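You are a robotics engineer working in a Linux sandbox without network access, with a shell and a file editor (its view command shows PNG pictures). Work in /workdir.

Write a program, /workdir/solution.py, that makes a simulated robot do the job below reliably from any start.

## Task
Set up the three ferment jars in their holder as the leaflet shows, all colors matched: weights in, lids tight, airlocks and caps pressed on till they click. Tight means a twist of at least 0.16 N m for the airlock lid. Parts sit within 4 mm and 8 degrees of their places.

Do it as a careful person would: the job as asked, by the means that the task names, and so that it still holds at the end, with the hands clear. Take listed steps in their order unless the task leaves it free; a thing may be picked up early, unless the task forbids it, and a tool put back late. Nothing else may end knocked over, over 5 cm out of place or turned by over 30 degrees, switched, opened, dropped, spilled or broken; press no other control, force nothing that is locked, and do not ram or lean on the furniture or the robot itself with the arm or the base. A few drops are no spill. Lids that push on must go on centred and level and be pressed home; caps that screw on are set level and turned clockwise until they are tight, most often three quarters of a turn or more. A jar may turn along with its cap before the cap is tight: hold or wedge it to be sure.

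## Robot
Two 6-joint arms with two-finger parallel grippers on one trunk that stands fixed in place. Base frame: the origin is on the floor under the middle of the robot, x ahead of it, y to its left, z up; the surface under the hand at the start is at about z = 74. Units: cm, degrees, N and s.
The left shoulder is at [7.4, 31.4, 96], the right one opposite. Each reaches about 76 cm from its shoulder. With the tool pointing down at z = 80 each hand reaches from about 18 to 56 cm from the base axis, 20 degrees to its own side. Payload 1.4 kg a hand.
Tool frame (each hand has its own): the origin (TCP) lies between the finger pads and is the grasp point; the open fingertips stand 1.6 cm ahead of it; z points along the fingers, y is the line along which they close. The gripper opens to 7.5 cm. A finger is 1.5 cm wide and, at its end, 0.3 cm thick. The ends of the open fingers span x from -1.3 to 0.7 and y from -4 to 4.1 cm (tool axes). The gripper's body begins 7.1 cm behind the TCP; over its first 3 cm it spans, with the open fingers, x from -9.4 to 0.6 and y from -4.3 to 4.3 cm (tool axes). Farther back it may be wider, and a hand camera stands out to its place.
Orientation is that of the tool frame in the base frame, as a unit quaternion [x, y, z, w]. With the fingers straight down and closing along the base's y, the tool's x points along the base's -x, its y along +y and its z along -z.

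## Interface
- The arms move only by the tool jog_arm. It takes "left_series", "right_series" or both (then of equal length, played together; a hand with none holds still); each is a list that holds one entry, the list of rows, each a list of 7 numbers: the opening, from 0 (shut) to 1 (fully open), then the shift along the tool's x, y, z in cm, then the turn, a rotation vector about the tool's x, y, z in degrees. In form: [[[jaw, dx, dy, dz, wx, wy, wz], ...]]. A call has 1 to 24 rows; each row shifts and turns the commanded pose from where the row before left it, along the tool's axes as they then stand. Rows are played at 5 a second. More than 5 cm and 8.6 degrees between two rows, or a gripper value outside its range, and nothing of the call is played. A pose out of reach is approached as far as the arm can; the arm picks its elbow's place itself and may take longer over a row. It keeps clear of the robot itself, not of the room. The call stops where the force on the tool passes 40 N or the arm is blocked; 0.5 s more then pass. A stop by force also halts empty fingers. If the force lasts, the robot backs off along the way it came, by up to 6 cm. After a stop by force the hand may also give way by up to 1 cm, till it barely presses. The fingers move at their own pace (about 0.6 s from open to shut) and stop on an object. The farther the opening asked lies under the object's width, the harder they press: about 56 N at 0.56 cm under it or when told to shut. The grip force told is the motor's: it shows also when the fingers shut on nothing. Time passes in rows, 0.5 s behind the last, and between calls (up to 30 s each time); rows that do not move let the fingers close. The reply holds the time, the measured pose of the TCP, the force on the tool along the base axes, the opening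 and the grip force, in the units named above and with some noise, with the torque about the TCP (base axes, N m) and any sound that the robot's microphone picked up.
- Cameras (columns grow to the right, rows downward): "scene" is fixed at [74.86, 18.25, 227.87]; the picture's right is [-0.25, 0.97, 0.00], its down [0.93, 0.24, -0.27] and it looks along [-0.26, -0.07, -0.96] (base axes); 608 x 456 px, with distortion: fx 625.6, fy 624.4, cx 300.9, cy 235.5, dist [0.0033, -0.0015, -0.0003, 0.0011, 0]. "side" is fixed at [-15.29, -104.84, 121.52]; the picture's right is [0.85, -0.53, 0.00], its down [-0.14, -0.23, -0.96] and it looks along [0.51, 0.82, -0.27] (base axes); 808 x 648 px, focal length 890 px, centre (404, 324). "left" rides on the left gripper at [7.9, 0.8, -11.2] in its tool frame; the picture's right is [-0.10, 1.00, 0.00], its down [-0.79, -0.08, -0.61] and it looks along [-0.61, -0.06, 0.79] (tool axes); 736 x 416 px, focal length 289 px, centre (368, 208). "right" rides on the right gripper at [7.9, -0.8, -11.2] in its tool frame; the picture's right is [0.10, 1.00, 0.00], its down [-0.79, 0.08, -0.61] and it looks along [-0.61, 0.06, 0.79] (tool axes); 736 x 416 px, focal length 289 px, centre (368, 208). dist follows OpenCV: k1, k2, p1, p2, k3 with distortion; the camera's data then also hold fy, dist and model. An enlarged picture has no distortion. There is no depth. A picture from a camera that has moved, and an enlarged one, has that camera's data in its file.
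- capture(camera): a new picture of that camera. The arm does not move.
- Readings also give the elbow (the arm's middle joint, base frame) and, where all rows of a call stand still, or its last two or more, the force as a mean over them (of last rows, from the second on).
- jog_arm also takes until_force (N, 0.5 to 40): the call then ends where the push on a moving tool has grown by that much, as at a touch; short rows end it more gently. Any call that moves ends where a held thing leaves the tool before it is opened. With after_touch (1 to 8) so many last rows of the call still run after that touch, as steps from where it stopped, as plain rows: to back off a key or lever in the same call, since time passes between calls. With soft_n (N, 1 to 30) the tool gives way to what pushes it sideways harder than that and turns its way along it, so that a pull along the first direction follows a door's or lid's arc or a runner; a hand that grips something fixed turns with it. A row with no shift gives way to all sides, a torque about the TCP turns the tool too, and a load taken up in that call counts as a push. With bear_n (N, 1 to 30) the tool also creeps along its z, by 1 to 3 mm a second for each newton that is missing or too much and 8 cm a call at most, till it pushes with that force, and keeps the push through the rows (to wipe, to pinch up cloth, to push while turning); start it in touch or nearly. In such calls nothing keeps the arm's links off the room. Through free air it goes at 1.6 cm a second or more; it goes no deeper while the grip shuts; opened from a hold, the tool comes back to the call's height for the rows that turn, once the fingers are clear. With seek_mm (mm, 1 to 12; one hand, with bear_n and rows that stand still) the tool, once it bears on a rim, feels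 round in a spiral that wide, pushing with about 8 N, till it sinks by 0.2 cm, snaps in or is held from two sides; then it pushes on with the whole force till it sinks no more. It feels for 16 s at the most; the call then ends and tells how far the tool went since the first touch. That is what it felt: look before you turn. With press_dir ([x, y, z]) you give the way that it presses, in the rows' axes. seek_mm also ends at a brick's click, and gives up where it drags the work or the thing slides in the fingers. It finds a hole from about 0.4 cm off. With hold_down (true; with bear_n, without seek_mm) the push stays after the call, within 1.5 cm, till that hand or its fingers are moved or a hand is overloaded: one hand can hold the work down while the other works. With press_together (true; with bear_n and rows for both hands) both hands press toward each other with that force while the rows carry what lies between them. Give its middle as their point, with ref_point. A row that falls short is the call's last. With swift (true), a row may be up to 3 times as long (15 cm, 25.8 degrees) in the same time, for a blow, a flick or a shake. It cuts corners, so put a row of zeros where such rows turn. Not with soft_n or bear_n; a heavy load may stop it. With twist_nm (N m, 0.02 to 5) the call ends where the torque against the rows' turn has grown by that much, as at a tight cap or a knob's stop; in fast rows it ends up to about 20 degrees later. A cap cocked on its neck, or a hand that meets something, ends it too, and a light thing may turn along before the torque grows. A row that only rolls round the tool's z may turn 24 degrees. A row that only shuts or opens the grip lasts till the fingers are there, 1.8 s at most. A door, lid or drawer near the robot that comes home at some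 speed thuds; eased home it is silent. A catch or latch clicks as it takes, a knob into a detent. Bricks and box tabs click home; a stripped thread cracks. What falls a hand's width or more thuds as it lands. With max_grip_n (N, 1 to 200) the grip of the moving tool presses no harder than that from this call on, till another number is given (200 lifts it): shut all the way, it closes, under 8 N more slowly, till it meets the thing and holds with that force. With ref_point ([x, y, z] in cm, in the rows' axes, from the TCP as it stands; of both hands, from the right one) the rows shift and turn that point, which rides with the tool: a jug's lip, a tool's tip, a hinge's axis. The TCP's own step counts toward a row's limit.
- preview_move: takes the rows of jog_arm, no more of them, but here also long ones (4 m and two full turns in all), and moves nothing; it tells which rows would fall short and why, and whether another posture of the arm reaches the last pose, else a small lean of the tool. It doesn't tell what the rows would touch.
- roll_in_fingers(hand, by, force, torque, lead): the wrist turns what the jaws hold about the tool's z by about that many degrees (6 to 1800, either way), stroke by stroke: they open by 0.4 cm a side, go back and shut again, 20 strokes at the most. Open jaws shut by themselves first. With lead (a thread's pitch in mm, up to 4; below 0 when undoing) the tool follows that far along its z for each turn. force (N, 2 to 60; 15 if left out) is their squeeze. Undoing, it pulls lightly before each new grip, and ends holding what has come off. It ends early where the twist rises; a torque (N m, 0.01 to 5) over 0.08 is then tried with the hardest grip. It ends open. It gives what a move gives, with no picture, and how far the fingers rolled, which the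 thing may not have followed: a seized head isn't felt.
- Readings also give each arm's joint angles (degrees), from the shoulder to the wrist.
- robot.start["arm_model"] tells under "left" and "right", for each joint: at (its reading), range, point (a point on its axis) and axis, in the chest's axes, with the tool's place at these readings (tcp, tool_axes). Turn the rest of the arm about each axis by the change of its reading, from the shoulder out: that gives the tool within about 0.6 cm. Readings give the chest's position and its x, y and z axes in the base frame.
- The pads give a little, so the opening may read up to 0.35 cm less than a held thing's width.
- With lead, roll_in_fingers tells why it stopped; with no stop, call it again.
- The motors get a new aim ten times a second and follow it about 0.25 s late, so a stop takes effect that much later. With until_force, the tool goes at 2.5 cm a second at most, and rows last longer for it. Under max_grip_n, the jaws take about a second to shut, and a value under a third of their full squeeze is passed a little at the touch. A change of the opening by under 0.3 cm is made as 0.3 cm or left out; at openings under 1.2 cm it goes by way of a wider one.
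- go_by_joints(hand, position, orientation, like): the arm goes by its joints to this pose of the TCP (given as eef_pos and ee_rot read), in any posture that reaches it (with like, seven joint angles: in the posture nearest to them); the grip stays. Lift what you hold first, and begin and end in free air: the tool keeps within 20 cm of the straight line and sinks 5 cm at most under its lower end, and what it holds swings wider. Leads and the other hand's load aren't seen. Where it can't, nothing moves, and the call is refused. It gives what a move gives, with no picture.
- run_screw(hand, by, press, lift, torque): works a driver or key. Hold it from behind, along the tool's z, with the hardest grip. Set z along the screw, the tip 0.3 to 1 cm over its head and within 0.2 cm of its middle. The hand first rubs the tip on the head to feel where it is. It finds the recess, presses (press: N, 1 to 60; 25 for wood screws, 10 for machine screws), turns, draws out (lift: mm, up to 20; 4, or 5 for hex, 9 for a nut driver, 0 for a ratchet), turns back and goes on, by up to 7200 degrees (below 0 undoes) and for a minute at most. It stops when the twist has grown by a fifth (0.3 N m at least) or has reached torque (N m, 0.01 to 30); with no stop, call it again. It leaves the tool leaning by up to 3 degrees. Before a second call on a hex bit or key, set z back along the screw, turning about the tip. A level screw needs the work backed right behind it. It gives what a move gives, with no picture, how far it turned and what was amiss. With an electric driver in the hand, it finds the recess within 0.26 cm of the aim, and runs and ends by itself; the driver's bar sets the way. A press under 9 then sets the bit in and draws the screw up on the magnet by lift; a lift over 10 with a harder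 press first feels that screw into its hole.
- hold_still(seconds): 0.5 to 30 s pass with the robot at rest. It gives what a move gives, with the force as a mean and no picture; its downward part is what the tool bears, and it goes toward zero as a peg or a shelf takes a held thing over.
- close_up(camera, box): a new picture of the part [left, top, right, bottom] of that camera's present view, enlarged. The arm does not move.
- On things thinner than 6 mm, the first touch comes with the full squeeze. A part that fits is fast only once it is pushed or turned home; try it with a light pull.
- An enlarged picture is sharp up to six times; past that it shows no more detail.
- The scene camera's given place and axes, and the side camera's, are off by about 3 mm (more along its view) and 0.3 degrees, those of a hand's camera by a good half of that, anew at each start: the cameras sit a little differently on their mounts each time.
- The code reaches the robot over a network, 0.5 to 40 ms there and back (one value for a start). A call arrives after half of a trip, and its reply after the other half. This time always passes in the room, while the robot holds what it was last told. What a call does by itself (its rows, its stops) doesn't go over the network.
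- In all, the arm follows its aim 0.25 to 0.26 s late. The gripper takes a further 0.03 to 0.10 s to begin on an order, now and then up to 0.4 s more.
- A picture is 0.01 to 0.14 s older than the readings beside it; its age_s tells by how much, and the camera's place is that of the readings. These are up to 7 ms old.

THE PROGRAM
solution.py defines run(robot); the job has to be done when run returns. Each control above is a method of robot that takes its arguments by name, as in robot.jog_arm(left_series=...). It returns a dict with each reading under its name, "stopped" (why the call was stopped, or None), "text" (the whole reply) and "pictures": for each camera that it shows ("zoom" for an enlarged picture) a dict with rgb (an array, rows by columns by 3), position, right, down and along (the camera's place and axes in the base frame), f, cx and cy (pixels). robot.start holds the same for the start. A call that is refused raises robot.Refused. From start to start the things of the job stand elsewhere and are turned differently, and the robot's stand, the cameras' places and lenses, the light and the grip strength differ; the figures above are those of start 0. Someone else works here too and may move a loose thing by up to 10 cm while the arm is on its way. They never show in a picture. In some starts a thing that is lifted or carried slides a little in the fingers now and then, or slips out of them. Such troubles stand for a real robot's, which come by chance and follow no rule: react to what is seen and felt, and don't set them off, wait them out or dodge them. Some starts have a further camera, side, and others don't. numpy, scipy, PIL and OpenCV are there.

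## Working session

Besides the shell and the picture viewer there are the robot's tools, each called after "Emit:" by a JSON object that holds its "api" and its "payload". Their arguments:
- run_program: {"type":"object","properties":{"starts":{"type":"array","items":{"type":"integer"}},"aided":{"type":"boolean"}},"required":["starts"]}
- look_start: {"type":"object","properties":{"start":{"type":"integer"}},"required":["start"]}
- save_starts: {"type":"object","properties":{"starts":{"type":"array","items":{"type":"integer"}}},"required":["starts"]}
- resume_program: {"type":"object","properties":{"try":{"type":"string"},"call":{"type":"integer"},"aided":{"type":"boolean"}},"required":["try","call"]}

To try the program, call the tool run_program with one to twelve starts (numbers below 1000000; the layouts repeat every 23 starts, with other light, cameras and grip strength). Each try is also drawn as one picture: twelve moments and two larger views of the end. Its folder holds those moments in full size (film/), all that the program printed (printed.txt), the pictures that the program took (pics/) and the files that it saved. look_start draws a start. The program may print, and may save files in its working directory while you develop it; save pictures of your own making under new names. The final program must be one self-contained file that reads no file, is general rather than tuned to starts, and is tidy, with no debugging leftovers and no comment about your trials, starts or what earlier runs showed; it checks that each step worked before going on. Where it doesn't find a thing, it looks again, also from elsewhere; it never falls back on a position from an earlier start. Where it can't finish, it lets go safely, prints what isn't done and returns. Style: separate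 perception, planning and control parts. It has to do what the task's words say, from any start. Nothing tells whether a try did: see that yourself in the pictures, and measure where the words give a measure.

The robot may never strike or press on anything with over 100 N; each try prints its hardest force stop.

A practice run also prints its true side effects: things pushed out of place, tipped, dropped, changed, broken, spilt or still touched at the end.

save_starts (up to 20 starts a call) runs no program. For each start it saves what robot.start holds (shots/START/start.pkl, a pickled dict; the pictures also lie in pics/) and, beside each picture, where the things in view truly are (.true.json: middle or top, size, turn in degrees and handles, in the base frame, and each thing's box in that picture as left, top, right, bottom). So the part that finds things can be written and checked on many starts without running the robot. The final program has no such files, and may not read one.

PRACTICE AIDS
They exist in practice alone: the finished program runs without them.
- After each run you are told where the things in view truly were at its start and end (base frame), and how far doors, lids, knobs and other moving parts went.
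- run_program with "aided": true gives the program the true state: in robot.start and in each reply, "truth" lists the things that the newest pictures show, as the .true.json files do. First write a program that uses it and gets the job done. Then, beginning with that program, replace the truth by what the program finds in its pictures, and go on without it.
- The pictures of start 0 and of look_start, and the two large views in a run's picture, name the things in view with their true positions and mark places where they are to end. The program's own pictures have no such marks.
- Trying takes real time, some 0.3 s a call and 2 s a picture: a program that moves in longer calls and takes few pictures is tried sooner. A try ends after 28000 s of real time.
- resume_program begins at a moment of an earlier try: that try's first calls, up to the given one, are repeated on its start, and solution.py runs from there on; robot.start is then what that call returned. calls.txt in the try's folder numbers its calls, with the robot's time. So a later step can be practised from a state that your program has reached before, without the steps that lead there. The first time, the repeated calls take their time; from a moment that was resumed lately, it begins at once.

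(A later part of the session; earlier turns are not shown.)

```bash
cd /workdir && cat src/c_vision.py src/d_detect.py
```

```text
# ======================================================================================
# Perception: pictures and the fit of a shape to their edges
# ======================================================================================

class View:
    """A picture with its camera. blockers lists (shape, pose) of what may hide things in it."""

    def __init__(self, picture, camera=None, blockers=()):
        self.rgb = picture['rgb']
        self.size = self.rgb.shape[1::-1]
        self.focal = np.array([picture['f'], picture.get('fy', picture['f'])], float)
        self.centre = np.array([picture['cx'], picture['cy']], float) - 0.5
        if camera is None:
            u, _, vt = np.linalg.svd(np.column_stack([picture[k] for k in ('right', 'down', 'along')]))
            camera = pose(picture['position'], u @ vt)
        self.camera = camera
        self.blockers = list(blockers)
        self._features = {}

    @property
    def eye(self):
        return self.camera[:3, 3]

    def depth(self, points):
        return (points - self.eye) @ self.camera[:3, 2]

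    def project(self, points):
        R = self.camera[:3, :3]
        x, y, z = R.T @ np.reshape(points, (-1, 3)).T - (self.eye @ R)[:, None]
        z = np.maximum(z, 0.1)
        pixels = np.stack([x / z * self.focal[0] + self.centre[0], y / z * self.focal[1] + self.centre[1]], -1)
        return pixels.reshape(np.shape(points)[:-1] + (2,))

    def rays(self, pixels):
        flat = (np.asarray(pixels, float) - self.centre) / self.focal
        return unit(np.concatenate([flat, np.ones_like(flat[..., :1])], -1) @ self.camera[:3, :3].T)

    def on_plane(self, pixels, z):
        rays = self.rays(pixels)
        return self.eye + rays * (z - self.eye[2]) / np.minimum(rays[..., 2:], -1e-3)

    def scale(self, point):
        """Pixels per cm at that point."""
        return self.focal[0] / max(self.depth(point), 1.0)

    def shows(self, points, border=2, margin=0.15):
        pixels = self.project(points)
        seen = ((pixels > border) & (pixels < np.array(self.size) - 1 - border)).all(-1) & (self.depth(points) > 2)
        rays = unit(points - self.eye)
        for shape, T in self.blockers:
            towards = T[:3, 3] - self.eye
            if ((rays @ towards) ** 2 > towards @ towards - (shape.reach + 0.5) ** 2).any():
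                seen &= ~shape.hides(-towards @ T[:3, :3], (points - T[:3, 3]) @ T[:3, :3], margin)
        return seen

    def features(self, blur):
        """Brightness and two colour ratios, all logarithmic, so that shade changes only the first."""
        blur = round(blur, 1)
        if blur not in self._features:
            r, g, b = np.log(cv2.GaussianBlur(self.rgb.astype(np.float32), (0, 0), blur) + 18).transpose(2, 0, 1)
            self._features[blur] = np.dstack([(r + g + b) / 3 * 0.6, (r - g) * 1.6, (g - b) * 1.2])
        return self._features[blur]


def sample(image, pixels):
    pixels = pixels.astype(np.float32)
    return cv2.remap(image, pixels[..., 0], pixels[..., 1], cv2.INTER_LINEAR, borderMode=cv2.BORDER_REPLICATE)


def seen_edges(view, shape, T, spacing):
    """The visible edge points of a shape, with their pixels, normals in the picture and weights."""
    points, tangents, weights = shape.edges(apply(inv(T), view.eye), spacing)
    points, tangents = apply(T, points), tangents @ T[:3, :3].T
    seen = view.shows(points)
    points, tangents, weights = points[seen], tangents[seen], weights[seen]
    pixels = view.project(points)
    run = view.project(points + 0.01 * tangents) - pixels
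    length = np.linalg.norm(run, axis=1) * 100 * view.depth(points) / view.focal[0]
    return points, pixels, unit(run) @ [[0, 1], [-1, 0]], weights * np.minimum(length, 1)


def edge_profiles(view, pixels, normals, reach, step):
    """How much of an edge there is along each normal, within reach steps of the pixel."""
    offsets = np.arange(-reach - 1, reach + 2) * step
    image = view.features(max(0.7, 0.7 * step))
    line = pixels[:, None] + offsets[None, :, None] * normals[:, None]
    aside = (normals @ [[0, 1], [-1, 0]])[:, None] * 1.5 * step
    values = sum(sample(image, line + k * aside) for k in (-1, 0, 1)) / 3
    return offsets[1:-1], np.linalg.norm(values[:, 2:] - values[:, :-2], axis=-1)


def edge_peaks(offsets, strength):
    """The local maxima of the profiles: their exact offsets and a saturating measure of their height."""
    before, here, after = strength[:, :-2], strength[:, 1:-1], strength[:, 2:]
    peak = (here >= before) & (here > after)
    shift = 0.5 * (before - after) / np.minimum(before - 2 * here + after, -1e-6)
    at = offsets[1:-1] + np.where(peak, shift, 0) * (offsets[1] - offsets[0])
    return at, peak * here ** 2 / (here ** 2 + 0.08 ** 2)


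def pixel_jacobian(view, points, normals, centre):
    """How far each point moves along its normal for a small shift and turn about centre."""
    R = view.camera[:3, :3]
    local = (points - view.eye) @ R
    n = normals * view.focal / local[:, 2:]
    direction = np.c_[n, -(n * local[:, :2]).sum(1) / local[:, 2]] @ R.T
    return np.c_[direction, np.cross(points - centre, direction)]


def spread(shift, turn, axes=None):
    """The information matrix of a pose known to these standard deviations (cm, degrees) along axes."""
    axes = np.eye(3) if axes is None else axes
    frame = np.kron(np.eye(2), axes)
    deviation = np.r_[np.broadcast_to(shift, 3), np.broadcast_to(turn, 3) * DEG]
    return frame @ np.diag(deviation ** -2.0) @ frame.T


def surprise(T, mean, information):
    off = difference(T, mean)
    return off @ information @ off


class Fit:
    """A fitted pose, what the picture alone tells of it, and how much of the outline was found."""

    def __init__(self, T, information=np.zeros((6, 6)), score=0.0, length=0.0, surprise=0.0):
        self.T, self.information, self.score, self.length, self.surprise = T, information, score, length, surprise
        self.merit = score - 0.004 * surprise


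class EdgeMatch:
    """The edges that one picture has near those of a shape, looked for at a sharpness of width cm."""

    def __init__(self, view, shape, T, width, spacing):
        self.view, self.spacing = view, spacing
        points, self.pixels, self.normals, self.weights = seen_edges(view, shape, T, spacing)
        self.local = apply(inv(T), points)
        scale = view.scale(T[:3, 3])
        self.width = max(width * scale, 0.8)
        self.noise = max(self.width, 0.03 * scale) ** 2 * max(1.0, 1.0 / spacing)
        if len(points):
            step = max(0.64, 0.012 * scale, self.width / 3)
            reach = int(3 * self.width / step) + 2
            self.at, self.height = edge_peaks(*edge_profiles(view, self.pixels, self.normals, reach, step))

    def pull(self, T):
        """The information that these edges give on the pose, their pull on it, and the length of them found."""
        points = apply(T, self.local)
        gaps = self.at - ((self.view.project(points) - self.pixels) * self.normals).sum(1)[:, None]
        match = self.height * np.exp(-0.5 * (gaps / self.width) ** 2)
        total = match.sum(1)
        J = pixel_jacobian(self.view, points, self.normals, T[:3, 3])
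        weighted = J.T * self.weights * total / (total + 0.15) / self.noise
        return weighted @ J, weighted @ ((match * gaps).sum(1) / (total + 1e-9)), self.weights @ match.max(1) * self.spacing


def fit_pose(views, shape, start, information, mean=None, slack=0.3, spacing=0.2):
    """Moves the shape from start, by about slack cm at the most, till its edges lie on the pictures'."""
    T, mean = start, start if mean is None else mean
    finest = max(0.8 / max(view.scale(T[:3, 3]) for view in views), 0.015)
    count = int(np.clip(np.log(slack / finest) / np.log(1.6), 1, 8)) + 1
    for width in np.geomspace(max(slack, finest), finest, count):
        matches = [match for match in (EdgeMatch(view, shape, T, width, spacing) for view in views) if len(match.local) >= 8]
        if not matches:
            return Fit(T)
        for _ in range(4):
            measured, pull, found = (sum(terms) for terms in zip(*(match.pull(T) for match in matches)))
            T = stepped(T, np.linalg.solve(measured + information, pull + information @ difference(mean, T)))
    length = sum(match.weights.sum() for match in matches) * spacing
    return Fit(T, measured, found / length, length, surprise(T, mean, information))


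def transport(offset):
    """Takes a small shift and turn about one point to the same motion about a point offset from it."""
    A = np.eye(6)
    A[:3, 3:] = np.cross(np.eye(3), offset).T
    return A


def search_pose(views, shape, mean, information, spacing=0.2, tries=3, count=1500):
    """Fits the shape from the most promising of many poses drawn from what is known of it."""
    draws = np.random.default_rng(0).normal(size=(count, 6)) @ np.linalg.cholesky(np.linalg.inv(information)).T
    draws = np.vstack([np.zeros(6), 1.3 * draws])
    turns = Rotation.from_rotvec(draws[:, 3:]).as_matrix().transpose(0, 2, 1)
    promise, shifts, slack = 0, [], 0
    for view in views:
        points, pixels, normals, weights = seen_edges(view, shape, mean, 2 * spacing)
        if len(points) < 8:
            continue
        pick = np.linspace(0, len(points) - 1, min(len(points), 60 + 100 // len(views))).astype(int)
        at = view.project((points[pick] - mean[:3, 3]) @ turns + (mean[:3, 3] + draws[:, :3])[:, None])
        scale = view.scale(mean[:3, 3])
        shifts.append(((at - pixels[pick]) * normals[pick]).sum(-1) / scale)
        step = float(np.clip(shifts[-1].std() / 7, max(1 / scale, 0.05), max(1.5 / scale, 0.3)))
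        image, across = view.features(0.8 * step * scale), normals[pick] * step * scale
        change = ((sample(image, at + across) - sample(image, at - across)) ** 2).sum(-1)
        promise = promise + change / (change + 0.15 ** 2) @ weights[pick] * len(points) / len(pick)
        slack = max(slack, 1.5 * step)
    if not shifts:
        return Fit(mean)
    shifts, starts = np.hstack(shifts), []
    for i in np.argsort(-promise)[:60]:
        if len(starts) < tries and all(np.abs(shifts[i] - shifts[j]).mean() > slack for j in starts):
            starts.append(i)
    fits = [fit_pose(views, shape, stepped(mean, draws[i]), information, mean, slack, spacing) for i in starts]
    return max(fits, key=lambda fit: fit.merit)


# ======================================================================================
# Perception: finding things by their colours
# ======================================================================================

COLOURS = ('green', 'purple', 'orange')     # in the order of the holder's labels
TABLE_COLOUR = np.array([0.93, 1.0, 0.89])
TABLE_AREA = ((16.0, -62.0), (84.0, 76.0))


def table_grid(low, high, z, step):
    x, y = (np.arange(a, b + step / 2, step) for a, b in zip(low, high))
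    return np.dstack([*np.meshgrid(x, y), np.full((len(y), len(x)), z)])


def colour_balance(views):
    """The gains of red, green and blue that give the table its true colour in one camera's pictures."""
    grid = table_grid((20, -35), (60, 55), TABLE, 1.5).reshape(-1, 3)
    colours = np.vstack([sample(v.rgb, v.project(grid)[None])[0][v.shows(grid)] for v in views]) + 1.0
    ratios = colours / colours[:, 1:2] / TABLE_COLOUR
    table = (np.abs(ratios - 1).max(1) < 0.17) & (colours[:, 1] > 50)
    return 1 / np.median(ratios[table], axis=0) if table.sum() > 30 else np.ones(3)


def ramp(x, low, high):
    return np.clip((x - low) / (high - low), 0, 1)


def paint_maps(rgb):
    """For each paint, how much each pixel looks like it, from 0 to 1."""
    hue, saturation, value = cv2.split(cv2.cvtColor(rgb, cv2.COLOR_RGB2HSV))
    pale = saturation - 0.28 * ramp(value, 130, 45)

    def tint(hues, saturations, saturation=saturation):
        around = (hue - hues[0]) % 360 + hues[0]
        fits = np.minimum(ramp(around, *hues[:2]), ramp(around, hues[3], hues[2]))
        return np.minimum(fits, ramp(saturation, *saturations))

    table = tint((55, 70, 150, 175), (0.0, 0.04)) * ramp(pale, 0.3, 0.2)
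    vivid = ramp(saturation + 0.001 * (value - 180) - 0.012 * (hue - 30), 0.62, 0.72)
    glaring = ramp(value, 215, 240) * ramp(hue, 35, 32)
    orange = tint((4, 12, 36, 40), (0.36, 0.44)) * np.maximum(vivid, glaring)
    bluish = ramp((0.8 * rgb[..., 0] + rgb[..., 2]) / (rgb[..., 1] + 0.1), 1.62, 1.665)
    maps = {
        'green': tint((74, 86, 130, 145), (0.2, 0.3), pale), 'green jar': tint((44, 52, 130, 145), (0.18, 0.28), pale),
        'purple': tint((280, 300, 350, 362), (0.13, 0.22)), 'purple jar': tint((280, 300, 368, 378), (0.2, 0.35)),
        'orange': orange, 'orange jar': np.maximum(orange, tint((4, 12, 24, 28), (0.45, 0.58))),
        'blue': np.maximum(tint((135, 165, 220, 250), (0.03, 0.07)) * bluish, 0.45 * ramp(pale, 0.06, 0.0)),
        'clear': ramp(saturation, 0.45, 0.33) * (1 - 0.6 * table * ramp(saturation, 0.05, 0.1)),
        'wood': tint((8, 16, 46, 54), (0.28, 0.4)),
        'table': tint((55, 70, 190, 205), (0.0, 0.04)) * ramp(pale, 0.34, 0.24),
        'white': ramp(saturation, 0.33, 0.25) * ramp(value, 70, 110) * (1 - table),
    }
    for paint in maps:
        lit = ramp(value, 40, 80) if paint.startswith('orange') else ramp(value, 14, 32)
        maps[paint] = 0.35 + (maps[paint] - 0.35) * lit
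    return {**maps, 'black': ramp(value, 110, 70) * ramp(saturation * value, 45, 25)}


def silhouette(points, to_pixels, image, value):
    corners = cv2.convexHull(np.round(np.clip(to_pixels(points), -2000, 4000) * 16).astype(np.int32))
    cv2.fillConvexPoly(image, corners, value, shift=4)


class Sight:
    """The paints that one shot shows, and which of its pixels are not yet accounted for."""

    def __init__(self, shot, gains):
        self.shot = shot
        rgb = cv2.GaussianBlur(shot.view().rgb.astype(np.float32), (0, 0), 0.8)
        self.paints = paint_maps(rgb * gains.astype(np.float32))
        self.account_for(())

    def account_for(self, things):
        self.view = view = self.shot.view()
        regions = [apply(T, hull.points) for shape, T in view.blockers for hull in shape.hulls]
        regions += [apply(thing.T, points) for thing in things for points in thing.shape.covers]
        mask = np.ones(view.size[::-1], np.float32)
        for points in regions:
            if view.depth(points).min() > 1:
                silhouette(points, view.project, mask, 0)
        self.open = cv2.erode(mask, np.ones((5, 5)))

    def seen_from_above(self, grid, paints):
        """For each paint, on a level grid: +1 where it is seen, -1 where it is not, 0 where hidden."""
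        pixels = self.view.project(grid)
        inside = ((pixels > 0) & (pixels < np.array(self.view.size) - 1)).all(-1) & (self.view.depth(grid) > 3)
        weight = (inside * sample(self.open, pixels) * ramp(unit(self.view.eye - grid)[..., 2], 0.3, 0.65)).astype(np.float32)
        return {paint: (2 * sample(self.paints[paint], pixels) - 1) * weight for paint in paints}, weight


def merged_from_above(sights, grid, paints):
    seen = [sight.seen_from_above(grid, paints) for sight in sights]
    total = np.maximum(sum(weight for _, weight in seen), 0.5)
    return {paint: sum(maps[paint] for maps, _ in seen) / total for paint in paints}


def correlate(image, kernel):
    return cv2.filter2D(image, -1, kernel.astype(np.float32), borderType=cv2.BORDER_CONSTANT)


def find_flat(sights, pattern, z, yaws, taken=(), step=0.7):
    """The best pose for a flat pattern of (low corner, high corner, paint, weight), and its score up to 1."""
    grid = table_grid(*TABLE_AREA, z, step)
    paints = {patch[2] for patch in pattern}
    maps = merged_from_above(sights, grid, paints)
    for colour in paints & set(COLOURS):
        maps[colour] = cv2.dilate(maps[colour], np.ones((3, 3)))     # spreads it over a label's lettering
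    half = int(max(np.linalg.norm(box(*patch[:2]), axis=1).max() for patch in pattern) / step) + 1
    best = (-np.inf, None)
    for yaw in yaws:
        R = rot(UP * yaw)
        kernels = np.zeros((len(pattern), 2 * half + 1, 2 * half + 1), np.float32)
        for kernel, (low, high, _, weight) in zip(kernels, pattern):
            silhouette(box(low, high), lambda p: p @ R[:2, :2].T / step + half, kernel, 1)
            kernel *= weight / kernel.sum() / sum(abs(patch[3]) for patch in pattern)
        score = sum(correlate(maps[paint], sum(k for k, patch in zip(kernels, pattern) if patch[2] == paint))
                    for paint in paints)
        for T in taken:
            score[np.linalg.norm(grid - T[:3, 3], axis=-1) < 15] = -1
        at = np.unravel_index(score.argmax(), score.shape)
        best = max(best, (score[at], pose((*grid[at][:2], TABLE), R)), key=lambda pair: pair[0])
    return best[1], best[0]


def board_pattern(x, y):
    """A wooden board with bare table round it."""
    inner = [((-x, -y), (x, 1.5 - y)), ((-x, y - 1.5), (x, y)), ((-x, -y), (1.5 - x, y)), ((x - 1.5, -y), (x, y))]
    outer = [((-x, -y - 2), (x, -y - 0.5)), ((-x, y + 0.5), (x, y + 2)), ((-x - 2, -y), (-x - 0.5, y)), ((x + 0.5, -y), (x + 2, y))]
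    return ([((-x, -y), (x, y), 'wood', 2)] + [(*patch, 'wood', 1) for patch in inner]
            + [(*patch, 'table', 1) for patch in outer])


HOLDER_PATTERN = board_pattern(14.5, 5.5) + [
    ((k * POCKET_PITCH - 3, LABEL_OFFSET - 0.9), (k * POCKET_PITCH + 3, LABEL_OFFSET + 0.9), colour, 1.5)
    for k, colour in zip((-1, 0), COLOURS)]
LEAFLET_PATTERN = [((0.5, -20), (2.5, 20), 'white', 3), ((-2.5, -20), (-0.5, 20), 'table', 3),
                   ((0.5, -20), (2.5, -17), 'white', 0.5), ((0.5, 17), (2.5, 20), 'white', 0.5),
                   ((0.5, -26), (2, -23), 'white', -0.5), ((0.5, 23), (2, 26), 'white', -0.5)]


def own_paint(thing):
    return 'blue' if thing.kind == 'weight' else thing.colour + ' jar' * (thing.kind == 'jar')


def colour_share(sight, thing, others):
    """How much of the thing's colour shows where it is thought to be; None if that place can't be seen."""
    view = sight.shot.view(others)
    facing = thing.shape.coat[~thing.shape.hides(apply(inv(thing.T), view.eye), thing.shape.coat, -0.05)]
    points = apply(thing.T, facing)
    seen = view.shows(points, 6, 0.6)
    if seen.sum() < max(12, 0.6 * len(points)) or view.scale(thing.T[:3, 3]) < 6:
        return None
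    size = int(0.7 * view.scale(thing.T[:3, 3])) | 1
    paint = cv2.dilate(cv2.blur(sight.paints[own_paint(thing)], (3, 3)), np.ones((size, size)))
    return sample(paint, view.project(points[seen])[None]).mean()


def colour_spots(sights, paint, z, count, holder):
    """The places at that height with the most of a paint that is not yet accounted for."""
    grid = table_grid(*TABLE_AREA, z, 0.5)
    seen = [sight.seen_from_above(grid, [paint]) for sight in sights]
    amount = sum(np.maximum(maps[paint], 0) for maps, _ in seen) / (sum(weight for _, weight in seen) + 1)
    if paint.startswith('orange') and holder.local is not None:
        amount[(np.abs(apply(inv(holder.T), grid)[..., :2]) < np.array(HOLDER_SIZE[:2]) / 2 + 1).all(-1)] *= 0.3
    amount = cv2.GaussianBlur(amount, (0, 0), 2.4) - 0.8 * cv2.GaussianBlur(amount, (0, 0), 8)
    spots = []
    while len(spots) < count and amount.max() > 0.02:
        spots.append(grid[np.unravel_index(amount.argmax(), amount.shape)])
        amount[np.linalg.norm(grid - spots[-1], axis=-1) < 3.2] = 0
    return spots


def match_paints(sights, thing, poses, spot, reach, step=0.3):
    """Slides the thing from each pose, by up to reach, to where its paints match. Gives (score, pose) for each."""
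    own, near = own_paint(thing), int(reach / step)
    half = int((4 + 1.1 * thing.shape.middle[2]) / step)
    grid = table_grid(spot[:2] - (half + near) * step, spot[:2] + (half + near) * step, spot[2], step)
    names = [own if paint == 'own' else paint for _, paint in thing.shape.paints]
    regions = [[apply(T, points) for points, _ in thing.shape.paints] for T in poses]
    total, area = np.zeros((2, len(poses), (2 * near + 1) ** 2))
    for sight in sights:
        maps, weight = sight.seen_from_above(grid, set(names))
        eye = sight.view.eye
        if weight[half:-half, half:-half].max() < 0.1:
            continue

        def to_cells(points):
            flat = eye + (points - eye) * (spot[2] - eye[2]) / np.minimum(points[:, 2:] - eye[2], -1)
            return (flat - spot)[:, :2] / step + half

        def summed(image, masks):
            used = masks.any(0)
            windows = np.lib.stride_tricks.sliding_window_view(image, used.shape)[:, :, used]
            return masks[:, used].astype(np.float32) @ windows.reshape(total.shape[1], -1).T * step ** 2 * unit(eye - spot)[2]

        drawn = np.zeros((len(poses), 2 * half + 1, 2 * half + 1), np.uint8)
        for image, posed in zip(drawn, regions):
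            for points, name in sorted(zip(posed, names), key=lambda pair: -np.linalg.norm(pair[0].mean(0) - eye)):
                silhouette(points, to_cells, image, names.index(name) + 1)
        shares = {name: (drawn == names.index(name) + 1) * (0.4 if name == 'clear' else 1) for name in names}
        around = np.array([cv2.dilate(image, np.ones((5, 5))) > 0 for image in drawn]) & (drawn == 0)
        score = sum(summed(maps[name], share) for name, share in shares.items()) - 0.7 * summed(np.maximum(maps[own], 0), around)
        seen = summed(weight, sum(shares.values()))
        if sight.shot.hand is None:
            seen = seen * ramp(score / (seen + 0.1), -0.6, -0.2)
            score = np.maximum(score, -0.2 * seen)
        total, area = total + score, area + seen
    scores = total / (area + 0.3 * np.pi * thing.shape.radius ** 2)
    return [(score.max(), shifted(T, (np.r_[divmod(score.argmax(), 2 * near + 1)[::-1], near] - near) * step))
            for T, score in zip(poses, scores)]
```

```bash
cd /workdir && cat src/e_model.py
```

```text
# ======================================================================================
# Perception: what is known of the table and of where the hands and cameras truly are
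# ======================================================================================

SHAPES = {
    'holder': holder_shape(), 'jar tray': tray_shape(10, 13),
    'parts tray': tray_shape(11, 13, STANDS), 'leaflet': leaflet_shape(),
    'jar': jar_shape(), 'weight': weight_shape(), 'lid': lid_shape(), 'airlock': airlock_shape(), 'cap': cap_shape(),
}


class Spec(NamedTuple):
    """How a kind of part goes onto the thing below it."""
    below: str
    seat: float         # the height of its foot above that thing's foot in the end
    travel: float       # how far above the seat it meets the rim
    rest: float         # how far above the seat it comes to rest, if it has to be screwed or pressed home
    leeway: float       # how far off centre it may meet the rim
    squeeze: float
    weight: float


SPECS = {
    'jar': Spec('holder', POCKET_FLOOR, 1.4, 0.0, 0.17, 40, 3.0),
    'weight': Spec('jar', 7.5, 3.3, 0.0, 0.22, 25, 0.4),
    'lid': Spec('jar', 9.5, 1.3, 0.6, 0.14, 30, 0.15),
    'airlock': Spec('lid', 1.4, 1.2, 0.1, 0.14, 35, 0.1),
    'cap': Spec('airlock', 6.33, 0.7, 0.1, 0.1, 35, 0.05),
}


class Thing:
    """A thing on the table. Its pose is kept relative to its base: a hand, another thing or nothing."""

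    def __init__(self, kind, colour=None, T=None):
        self.kind, self.colour = kind, colour
        self.base, self.local = None, T
        self.seated = False     # it rests in its place
        self.engaged = False    # its thread or its snap has taken, so that it must not be lifted
        self.fitted = False     # it is screwed or pressed home, where it has to be
        self.tried = set()      # the grips that have been used on it

    @property
    def shape(self):
        return SHAPES[self.kind]

    def __str__(self):
        return f'{self.colour} {self.kind}' if self.colour else self.kind

    @property
    def T(self):
        base = np.eye(4) if self.base is None else self.base.T
        return None if base is None or self.local is None else base @ self.local

    @T.setter
    def T(self, T):
        self.local = T if self.base is None else inv(self.base.T) @ T

    def attach(self, base):
        T, self.base = self.T, base
        self.T = T

    def lose(self):
        self.base, self.local, self.seated = None, None, False


class Calibration:
    """A Kalman filter over the errors of the cameras' poses and the places of the large flat things.

    An arm's errors are offsets of its six joints, of its base and of its tool.
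    """

    ARM = np.r_[[1.3 * DEG] * 6, [0.8] * 3, [0.4 * DEG] * 3, [0.2] * 3, [0.4 * DEG] * 3]
    SCENE = np.r_[0.4, 0.4, 0.8, [0.35 * DEG] * 3]
    PLANAR = [0, 1, 5]

    def __init__(self, landmarks):
        deviations = {'left': self.ARM, 'right': self.ARM, 'scene': self.SCENE}
        deviations.update({thing: np.array([1.0, 1.0, 3 * DEG]) for thing in landmarks})
        ends = np.cumsum([len(d) for d in deviations.values()])
        self.index = {key: np.arange(end - len(d), end) for (key, d), end in zip(deviations.items(), ends)}
        self.covariance = np.diag(np.concatenate(list(deviations.values())) ** 2)
        self.errors = {key: np.zeros(len(deviations[key])) for key in ('left', 'right', 'scene')}

    def loosen(self, thing, shift, turn):
        """Allows for the thing having moved by about that much (cm, degrees)."""
        i = self.index[thing]
        self.covariance[i, i] += np.array([shift, shift, turn * DEG]) ** 2

    def _model(self, shot, thing):
        lever = transport(thing.T[:3, 3] - shot.T[:3, 3])
        H = np.zeros((6, len(self.covariance)))
        H[:, self.index[shot.camera.name]] = -lever @ shot.sensitivity()
        if thing in self.index:
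            H[self.PLANAR, self.index[thing]] = 1
        play = spread(0.08, 0.2) if shot.hand else spread(0.03, 0.02)
        return H, lever @ np.linalg.inv(play) @ lever.T

    def expectation(self, shot, thing):
        """The covariance of the pose at which this shot will show the thing."""
        H, noise = self._model(shot, thing)
        return H @ self.covariance @ H.T + noise

    def update(self, shot, thing, fit):
        H, noise = self._model(shot, thing)
        prior = H @ self.covariance @ H.T + noise
        gain = self.covariance @ H.T @ np.linalg.inv(prior)
        step = gain @ difference(fit.T, thing.T)
        self.covariance -= gain @ (prior - np.linalg.inv(np.linalg.inv(prior) + fit.information)) @ gain.T
        for key, i in self.index.items():
            if key in self.errors:
                self.errors[key] += step[i]
            else:
                key.T = stepped(key.T, np.eye(6)[:, self.PLANAR] @ step[i])


class SceneCamera:
    """The fixed camera, described like an arm that never moves."""

    name, q, shape, mount = 'scene', None, None, np.eye(4)

    def __init__(self, picture, calibration):
        self.lens, self.given, self.errors = picture, View(picture).camera, calibration.errors['scene']

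    def pose_at(self, _):
        return stepped(self.given, self.errors)

    def sensitivity(self, _):
        return np.eye(6)


class Shot:
    """A picture and the posture it was taken in, so that its camera's pose follows the calibration."""

    def __init__(self, camera, picture, arms):
        self.camera, self.q, self.hand, self._view = camera, camera.q, camera.shape, View(picture)
        self.other_hands = [(arm.shape, arm.T) for arm in arms if arm is not camera]
        self.correction = np.eye(4)

    @property
    def T(self):
        return self.correction @ self.camera.pose_at(self.q)

    def sensitivity(self):
        return self.camera.sensitivity(self.q)

    def view(self, things=()):
        """The picture, with the hands and these things as what may hide others."""
        hands = self.other_hands + [(self.hand, self.T)] * bool(self.hand)
        self._view.camera = self.T @ self.camera.mount
        self._view.blockers = [(thing.shape, thing.T) for thing in things] + hands
        return self._view


def ground_height(points, boards):
    """The height of the table, or of the tray or holder, under each point."""
    height = np.full(points.shape[:-1], TABLE)
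    for board in boards:
        x, y, top = BOARD_SIZES[board.kind]
        inside = (np.abs(apply(inv(board.T), points)[..., :2]) < (x / 2, y / 2)).all(-1)
        height = np.where(inside, TABLE + top, height)
    return height


def resting_pose(shape, T, boards):
    """The pose near T in which the thing's middle lies lowest: level, or tipped over the edge of a board."""
    middle = apply(T, shape.middle)
    points = apply(T, shape.skin) - middle
    points = points[points[:, 2] < points[:, 2].min() + 1.3]
    ground = ground_height(points + middle, boards)
    if np.ptp(ground) == 0:
        return shifted(T, UP * (ground[0] - points[:, 2].min() - middle[2]))
    points = points[::len(points) // 250 + 1]
    tips = np.array([np.zeros(3)] + [level(a * DEG) * tip * DEG for tip in range(3, 25, 3) for a in range(0, 360, 30)])
    moved = points @ Rotation.from_rotvec(tips).as_matrix().transpose(0, 2, 1)
    heights = (ground_height(moved + middle, boards) - moved[..., 2]).max(1)
    best = (heights + 0.1 * np.linalg.norm(tips, axis=1)).argmin()
    return shifted(turned(T, tips[best], middle), UP * (heights[best] - middle[2]))


def candidate_poses(thing, spot, floor):
    """The ways in which a thing may lie with its coloured part at that spot."""
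    if thing.kind == 'airlock':
        turns = [rot(UP * yaw * DEG) @ rot((0, 90 * DEG, 0)) for yaw in range(0, 360, 15)]
        return [pose(np.r_[spot[:2], floor + thing.shape.radius] - 2.5 * R[:, 2], R) for R in turns]
    yaws = range(0, 90, 15) if thing.kind == 'jar' else [0]
    return [pose((*spot[:2], floor), rot(UP * yaw * DEG)) for yaw in yaws]


def pose_doubt(thing, T, shift, height, tilt, spin):
    """The information matrix for a thing at about T. A round thing's turn about its axis is left alone."""
    if thing.kind != 'airlock' or T[2, 2] > 0.7:
        turn = spread(1, (tilt, tilt, spin if thing.kind == 'jar' else 0.5), T[:3, :3])[3:, 3:]
    else:
        aside = unit(np.cross(UP, T[:3, 2]))
        turn = spread(1, (tilt, spin, 0.5), np.column_stack([aside, np.cross(T[:3, 2], aside), T[:3, 2]]))[3:, 3:]
    information = spread((shift, shift, height), 1)
    information[3:, 3:] = turn
    lever = transport(T[:3, :3] @ thing.shape.middle)
    return lever.T @ information @ lever


def find_part(sights, thing, world):
    """Looks for a thing among what the known things leave unexplained. Gives its pose and a score up to 1."""
    known = world.known([thing])
    boards = [other for other in known if other.kind in BOARD_SIZES]
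    for sight in sights:
        sight.account_for(known)
    z = TABLE + {'jar': 5.0, 'airlock': 2.4}.get(thing.kind, 1.6)
    matches = []
    for spot in colour_spots(sights, own_paint(thing), z, 5, world.holder):
        poses = candidate_poses(thing, spot, ground_height(spot, boards))
        matches += [(*match, False) for match in match_paints(sights, thing, poses, spot, 2.0)]
    for tray in boards if thing.kind == 'airlock' else ():
        for x, y in STANDS if tray.kind == 'parts tray' else ():
            T = tray.T @ pose((x, y, STAND_SEAT))
            matches += [(*match, True) for match in match_paints(sights, thing, [T], T[:3, 3] + 3 * UP, 0.3)]
    solid = [other for other in known if other not in boards]
    points = np.vstack([thing.shape.extent[::4], thing.shape.middle + np.outer((-0.5, 0, 0.5), thing.shape.middle)])
    room = clearance(np.array([match[1] for match in matches] + [np.eye(4)]), points, solid, False)
    matches = [(score + 0.3 * min(0, spare + 0.6), *rest) for (score, *rest), spare in zip(matches, room)]
    matches.sort(key=lambda match: -match[0])
    guesses = []
    for score, T, in_stand in matches[:10]:
        if score < max(-0.2, matches[0][0] - 0.12):
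            break
        nudges = [] if in_stand else [np.zeros(3)] + [0.6 * level(a * DEG) for a in range(0, 360, 90)]
        for rest in [shifted(resting_pose(thing.shape, shifted(T, nudge), boards), -nudge) for nudge in nudges] or [T]:
            gaps = [np.abs(difference(rest, other)) / np.r_[1.5, 1.5, 0.5, [8 * DEG] * 2, 20 * DEG] for _, other in guesses]
            if all(gap.max() > 1 for gap in gaps) and sum(gap[:2].max() < 3 for gap in gaps) < 4:
                guesses.append((score, rest))
    best = (0.0, None)
    for score, T in guesses:
        views = clearest_views([sight.shot.view(known) for sight in sights], thing.shape, T)
        fit = search_pose(views, thing.shape, T, pose_doubt(thing, T, 0.35, 0.15, 3, 7), 0.3, 1, 400)
        best = max(best, ((score + fit.merit) / 2, fit.T), key=lambda pair: pair[0])
    return best[::-1]


def clearest_views(views, shape, T, count=4):
    """The views that show the most of a shape, in the most detail."""
    points = apply(T, shape.extent[::3])
    worth = [view.shows(points).mean() ** 2 * view.scale(T[:3, 3]) for view in views]
    return [views[i] for i in np.argsort(worth)[::-1][:count] if worth[i] >= 0.3 * max(worth)]


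class World:
    """The things of the job, each with its pose once it has been found."""

    KINDS = ('jar', 'weight', 'lid', 'airlock', 'cap')

    def __init__(self):
        self.holder, self.leaflet = Thing('holder'), Thing('leaflet')
        self.trays = [Thing('parts tray'), Thing('jar tray')]
        self.boards = [self.holder, *self.trays]
        self.parts = {kind: [Thing(kind, None if kind == 'weight' else colour) for colour in COLOURS]
                      for kind in self.KINDS}
        self.things = [*self.boards, self.leaflet, *itertools.chain(*self.parts.values())]

    def known(self, but=()):
        return [thing for thing in self.things if thing not in but and thing.T is not None]

    def place_of(self, part):
        """The part's place in the row of three."""
        return self.parts[part.kind].index(part)

    def below(self, part):
        kind = SPECS[part.kind].below
        return self.holder if kind == 'holder' else self.parts[kind][self.place_of(part)]

    def seat(self, part, below=None):
        """The pose in which a part is to end, given that of the thing below it."""
        x, y = ((self.place_of(part) - 1) * POCKET_PITCH, POCKET_OFFSET) if part.kind == 'jar' else (0, 0)
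        return (self.below(part).T if below is None else below) @ pose((x, y, SPECS[part.kind].seat))

    def put_in_seat(self, part, fitted):
        """Notes that a part rests in its place, and from now on moves with the holder."""
        part.base, part.seated, part.fitted = self.holder, True, fitted
        part.T = shifted(self.seat(part), UP * (0 if fitted else SPECS[part.kind].rest))

    def loose(self):
        return [thing for thing in self.known() if thing.kind in SPECS and thing.base is None]

    def fixed_to(self, thing):
        return [thing] + [other for other in self.known() if other.base is thing]

    def missing(self):
        return [thing for thing in self.things if thing.local is None]


class Eyes:
    """Takes pictures and keeps the world and the calibration up to date with them."""

    def __init__(self, robot, world, calibration, arms):
        self.robot, self.world, self.calibration, self.arms = robot, world, calibration, arms
        self.scene = SceneCamera(robot.start['pictures']['scene'], calibration)
        self.gains = {}

    def shoot(self, camera, points=None, most=3.0):
        """A picture; enlarged, by most at the most, to what it takes to show these points."""
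        if points is None:
            picture = self.robot.capture(camera=camera.name)['pictures'][camera.name]
        else:
            view = View(camera.lens, camera.pose_at(camera.q) @ camera.mount)
            size = np.array(view.size, float)
            pixels = np.clip(view.project(points), 0, size)
            span = size * np.clip((np.ptp(pixels, axis=0) / size).max(), 1 / most, 1)
            low = np.clip((pixels.min(0) + pixels.max(0) - span) / 2, 0, size - span)
            corners = [int(value) for value in np.r_[low, low + span]]
            picture = self.robot.close_up(camera=camera.name, box=corners)['pictures']['zoom']
        if camera is not self.scene:
            camera.locate(View(picture).camera @ inv(camera.mount))
        return Shot(camera, picture, self.arms)

    def overview(self):
        """Enlarged pictures of the whole table from the fixed camera."""
        return [self.shoot(self.scene, box((22, y, TABLE), (76, y + 44, TABLE + 2)), 4) for y in (-52, -14, 24)]

    def sights(self, shots):
        for name in {shot.camera.name for shot in shots} - set(self.gains):
            self.gains[name] = colour_balance([shot.view() for shot in shots if shot.camera.name == name])
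        return [Sight(shot, self.gains[shot.camera.name]) for shot in shots]

    def calibrate(self, shots, boards):
        """Refines the cameras' poses and the boards' places, beginning with the most telling pictures.

        Gives the boards that ought to show but are not where they were thought to be.
        """
        world, pairs, merits = self.world, [], {}
        for shot, board in itertools.product(shots, (board for board in boards if board.local is not None)):
            shape, others = Group(world.fixed_to(board)), world.known(world.fixed_to(board))
            length = seen_edges(shot.view(others), shape, board.T, 1.0)[3].sum()
            pairs += [(length + 1000 * (shot.hand is None), shot, board, shape, others)] * int(length > 35)
        for _, shot, board, shape, others in sorted(pairs, key=lambda pair: -pair[0]):
            doubt = self.calibration.expectation(shot, board)
            wide = np.sqrt(np.diag(doubt)[:2].max()) > 0.5
            fit = search_pose([shot.view(others)], shape, board.T, np.linalg.inv(doubt), 0.5, *((3, 2000) if wide else (1, 300)))
            merits[board] = max(merits.get(board, 0), fit.merit)
            if fit.merit > 0.35 and fit.surprise < 30:
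                self.calibration.update(shot, board, fit)
        return [board for board, merit in merits.items() if merit <= 0.35]

    def follow_boards(self, shots):
        """Calibrates, and allows for boards having been nudged. Gives those that have gone farther."""
        for board in self.world.boards:
            self.calibration.loosen(board, 0.08, 0.3)
        strayed = self.calibrate(shots, self.world.boards)
        for board in strayed:
            self.calibration.loosen(board, 1.0, 3.0)
        return self.calibrate(shots, strayed)

    def find_boards(self, sights):
        """Finds those of the holder and the trays that are missing, with the camera that shows them best."""
        world = self.world
        trays_lost = any(tray.local is None for tray in world.trays)
        cameras = [[s for s in sights if s.shot.camera.name == name] for name in ('scene', 'left', 'right')]
        for board in (board for board in world.boards if board.local is None):
            x, y, top = BOARD_SIZES[board.kind]
            pattern, yaws = (HOLDER_PATTERN, 360) if board is world.holder else (board_pattern(x / 2, y / 2), 180)
            taken = [other.T for other in world.boards if other.local is not None]
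            best = (None, 0.25)
            for own in filter(None, cameras):
                found = find_flat(own, pattern, TABLE + top, np.arange(0, yaws, 6) * DEG, taken)
                best = max(best, found, key=lambda pair: pair[1])
                if best[1] > 0.4:
                    break
            board.T = best[0]
            self.calibration.loosen(board, 1.0, 2.0)
        if trays_lost and all(tray.local is not None for tray in world.trays):
            self.tell_trays_apart(sights)

    def tell_trays_apart(self, sights):
        """The trays differ in their width and in the stands that one of them has."""
        places, merits, poses = [tray.T for tray in self.world.trays], {}, {}
        for (i, tray), (j, place) in itertools.product(enumerate(self.world.trays), enumerate(places)):
            views = clearest_views([sight.shot.view() for sight in sights], tray.shape, place, 3)
            merits[i, j] = -1
            for T in (place @ pose(rotation=rot(UP * k * np.pi / 2)) for k in range(4)):
                merit = sum(search_pose([view], tray.shape, T, spread((1, 1, 0.4), (1, 1, 2)), 0.6, 1, 500).score for view in views)
                if merit > merits[i, j]:
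                    merits[i, j], poses[i, j] = merit, T
        swap = int(merits[0, 1] + merits[1, 0] > merits[0, 0] + merits[1, 1])
        for i, tray in enumerate(self.world.trays):
            tray.T = poses[i, i ^ swap]

    def find_leaflet(self, sights):
        leaflet = self.world.leaflet
        near = [sight for sight in sights if sight.shot.hand]
        T, score = find_flat(near, LEAFLET_PATTERN, TABLE + 0.3, np.arange(-45, 46, 3) * DEG)
        if score > 0.3:
            views = clearest_views([sight.shot.view() for sight in near], leaflet.shape, T)
            leaflet.T = search_pose(views, leaflet.shape, T, spread((0.5, 1.5, 0.05), (0.1, 0.1, 1.5)), 1.0, 2, 600).T

    def find_parts(self, sights, parts):
        for part in sorted(parts, key=lambda part: -part.shape.radius):
            T, score = find_part(sights, part, self.world)
            if score > 0.2:
                part.base, part.T = None, T

    def forget_moved(self, sights):
        """Forgets the places of the loose parts whose colours no longer show there. Gives these parts."""
        gone = []
        for part in self.world.loose():
            shares = [colour_share(sight, part, self.world.known([part])) for sight in sights]
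            if max((share for share in shares if share is not None), default=1) < 0.2:
                gone.append(part)
        for part in gone:
            part.lose()
        return gone

    def make_out(self, shots):
        """Finds whatever is missing or has moved in pictures of the whole table."""
        world, sights = self.world, self.sights(shots)
        for board in self.follow_boards(shots):
            board.lose()
        lost = [board for board in world.boards if board.local is None]
        self.find_boards(sights)
        self.calibrate(shots, lost)
        for sight in sights:
            sight.account_for(())
        if world.leaflet.local is None:
            self.find_leaflet(sights)
        self.forget_moved(sights)
        self.find_parts(sights, [thing for thing in world.missing() if thing.kind in SPECS])

    def watch(self, arm):
        """Looks round with a hand, and anew for loose parts that have moved. Tells if the holder is in its place."""
        shots = [self.shoot(arm)]
        strayed = self.follow_boards(shots)
        sights = self.sights(shots)
        self.find_parts(sights, self.forget_moved(sights))
        return self.world.holder not in strayed

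    def measure(self, shots, thing, information):
        """Fits a thing, with whatever is fixed to it, near where it is thought to be."""
        group = self.world.fixed_to(thing)
        views = [shot.view(self.world.known(group)) for shot in shots]
        shape, spacing = (Group(group), 0.3) if thing.kind in BOARD_SIZES else (thing.shape, 0.15)
        fits = [search_pose(views, shape, thing.T, information, spacing, 4, 1500)]
        if fits[0].score < 0.42:
            fits.append(search_pose(views, shape, thing.T, information / 3, spacing, 8, 4000))
        return max(fits, key=lambda fit: fit.score - 0.004 * surprise(fit.T, thing.T, information) ** 0.8)

    def inspect(self, arm, part):
        """Measures a part that the hand is about to take or has just set down."""
        shot = self.shoot(arm, apply(part.T, 1.15 * part.shape.corners - (0, 0, 0.3)), 3)
        doubt = (0.2, 0.25, 1.5, 1) if part.seated else (0.4, 0.25, 4, 8)
        return self.measure([shot], part, pose_doubt(part, part.T, *doubt))

    def measure_held(self, shots, arm, slide):
        """Measures how a part sits between the fingers, where it may have slid by about that much."""
        part, T = arm.held, arm.T
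        information = spread((slide, 0.15, slide), (1.5, 15 * slide, 2.0), T[:3, :3])
        if part.kind != 'jar':
            information[3:, 3:] += np.outer(part.T[:3, 2], part.T[:3, 2]) / (0.5 * DEG) ** 2
        lever = transport(apply(T, PINCH) - part.T[:3, 3])
        return self.measure(shots, part, lever.T @ information @ lever)

    def view_seat(self, part, arm, spotter):
        """Shots of a part at its seat, by the hand and by a spotter, and that seat as the hand's camera has it.

        The spotter's shot is shifted till both show the thing below the part at the same place.
        """
        world, below = self.world, self.world.below(part)
        around = apply(world.seat(part), box((-5, -6, 0), (5, 5, 2))) if below is world.holder else apply(below.T, below.shape.extent)
        region = np.vstack([apply(part.T, 1.1 * part.shape.extent), around[around[:, 2] > around[:, 2].max() - 7.2]])
        shots = [self.shoot(arm, region, 4)]
        doubt = spread(0.2, 0.4) if below is world.holder else pose_doubt(below, below.T, 0.17, 0.12, 0.8, 1)
        T = self.measure(shots, below, doubt).T
        if spotter:
            shot = self.shoot(spotter, region, 6)
            fit = self.measure([shot], below, np.linalg.inv(self.calibration.expectation(shot, below) + np.linalg.inv(spread(0.15, 0.3))))
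            if fit.score > 0.25:
                shot.correction = T @ inv(fit.T)
                shots.append(shot)
        return shots, world.seat(part, T)
```

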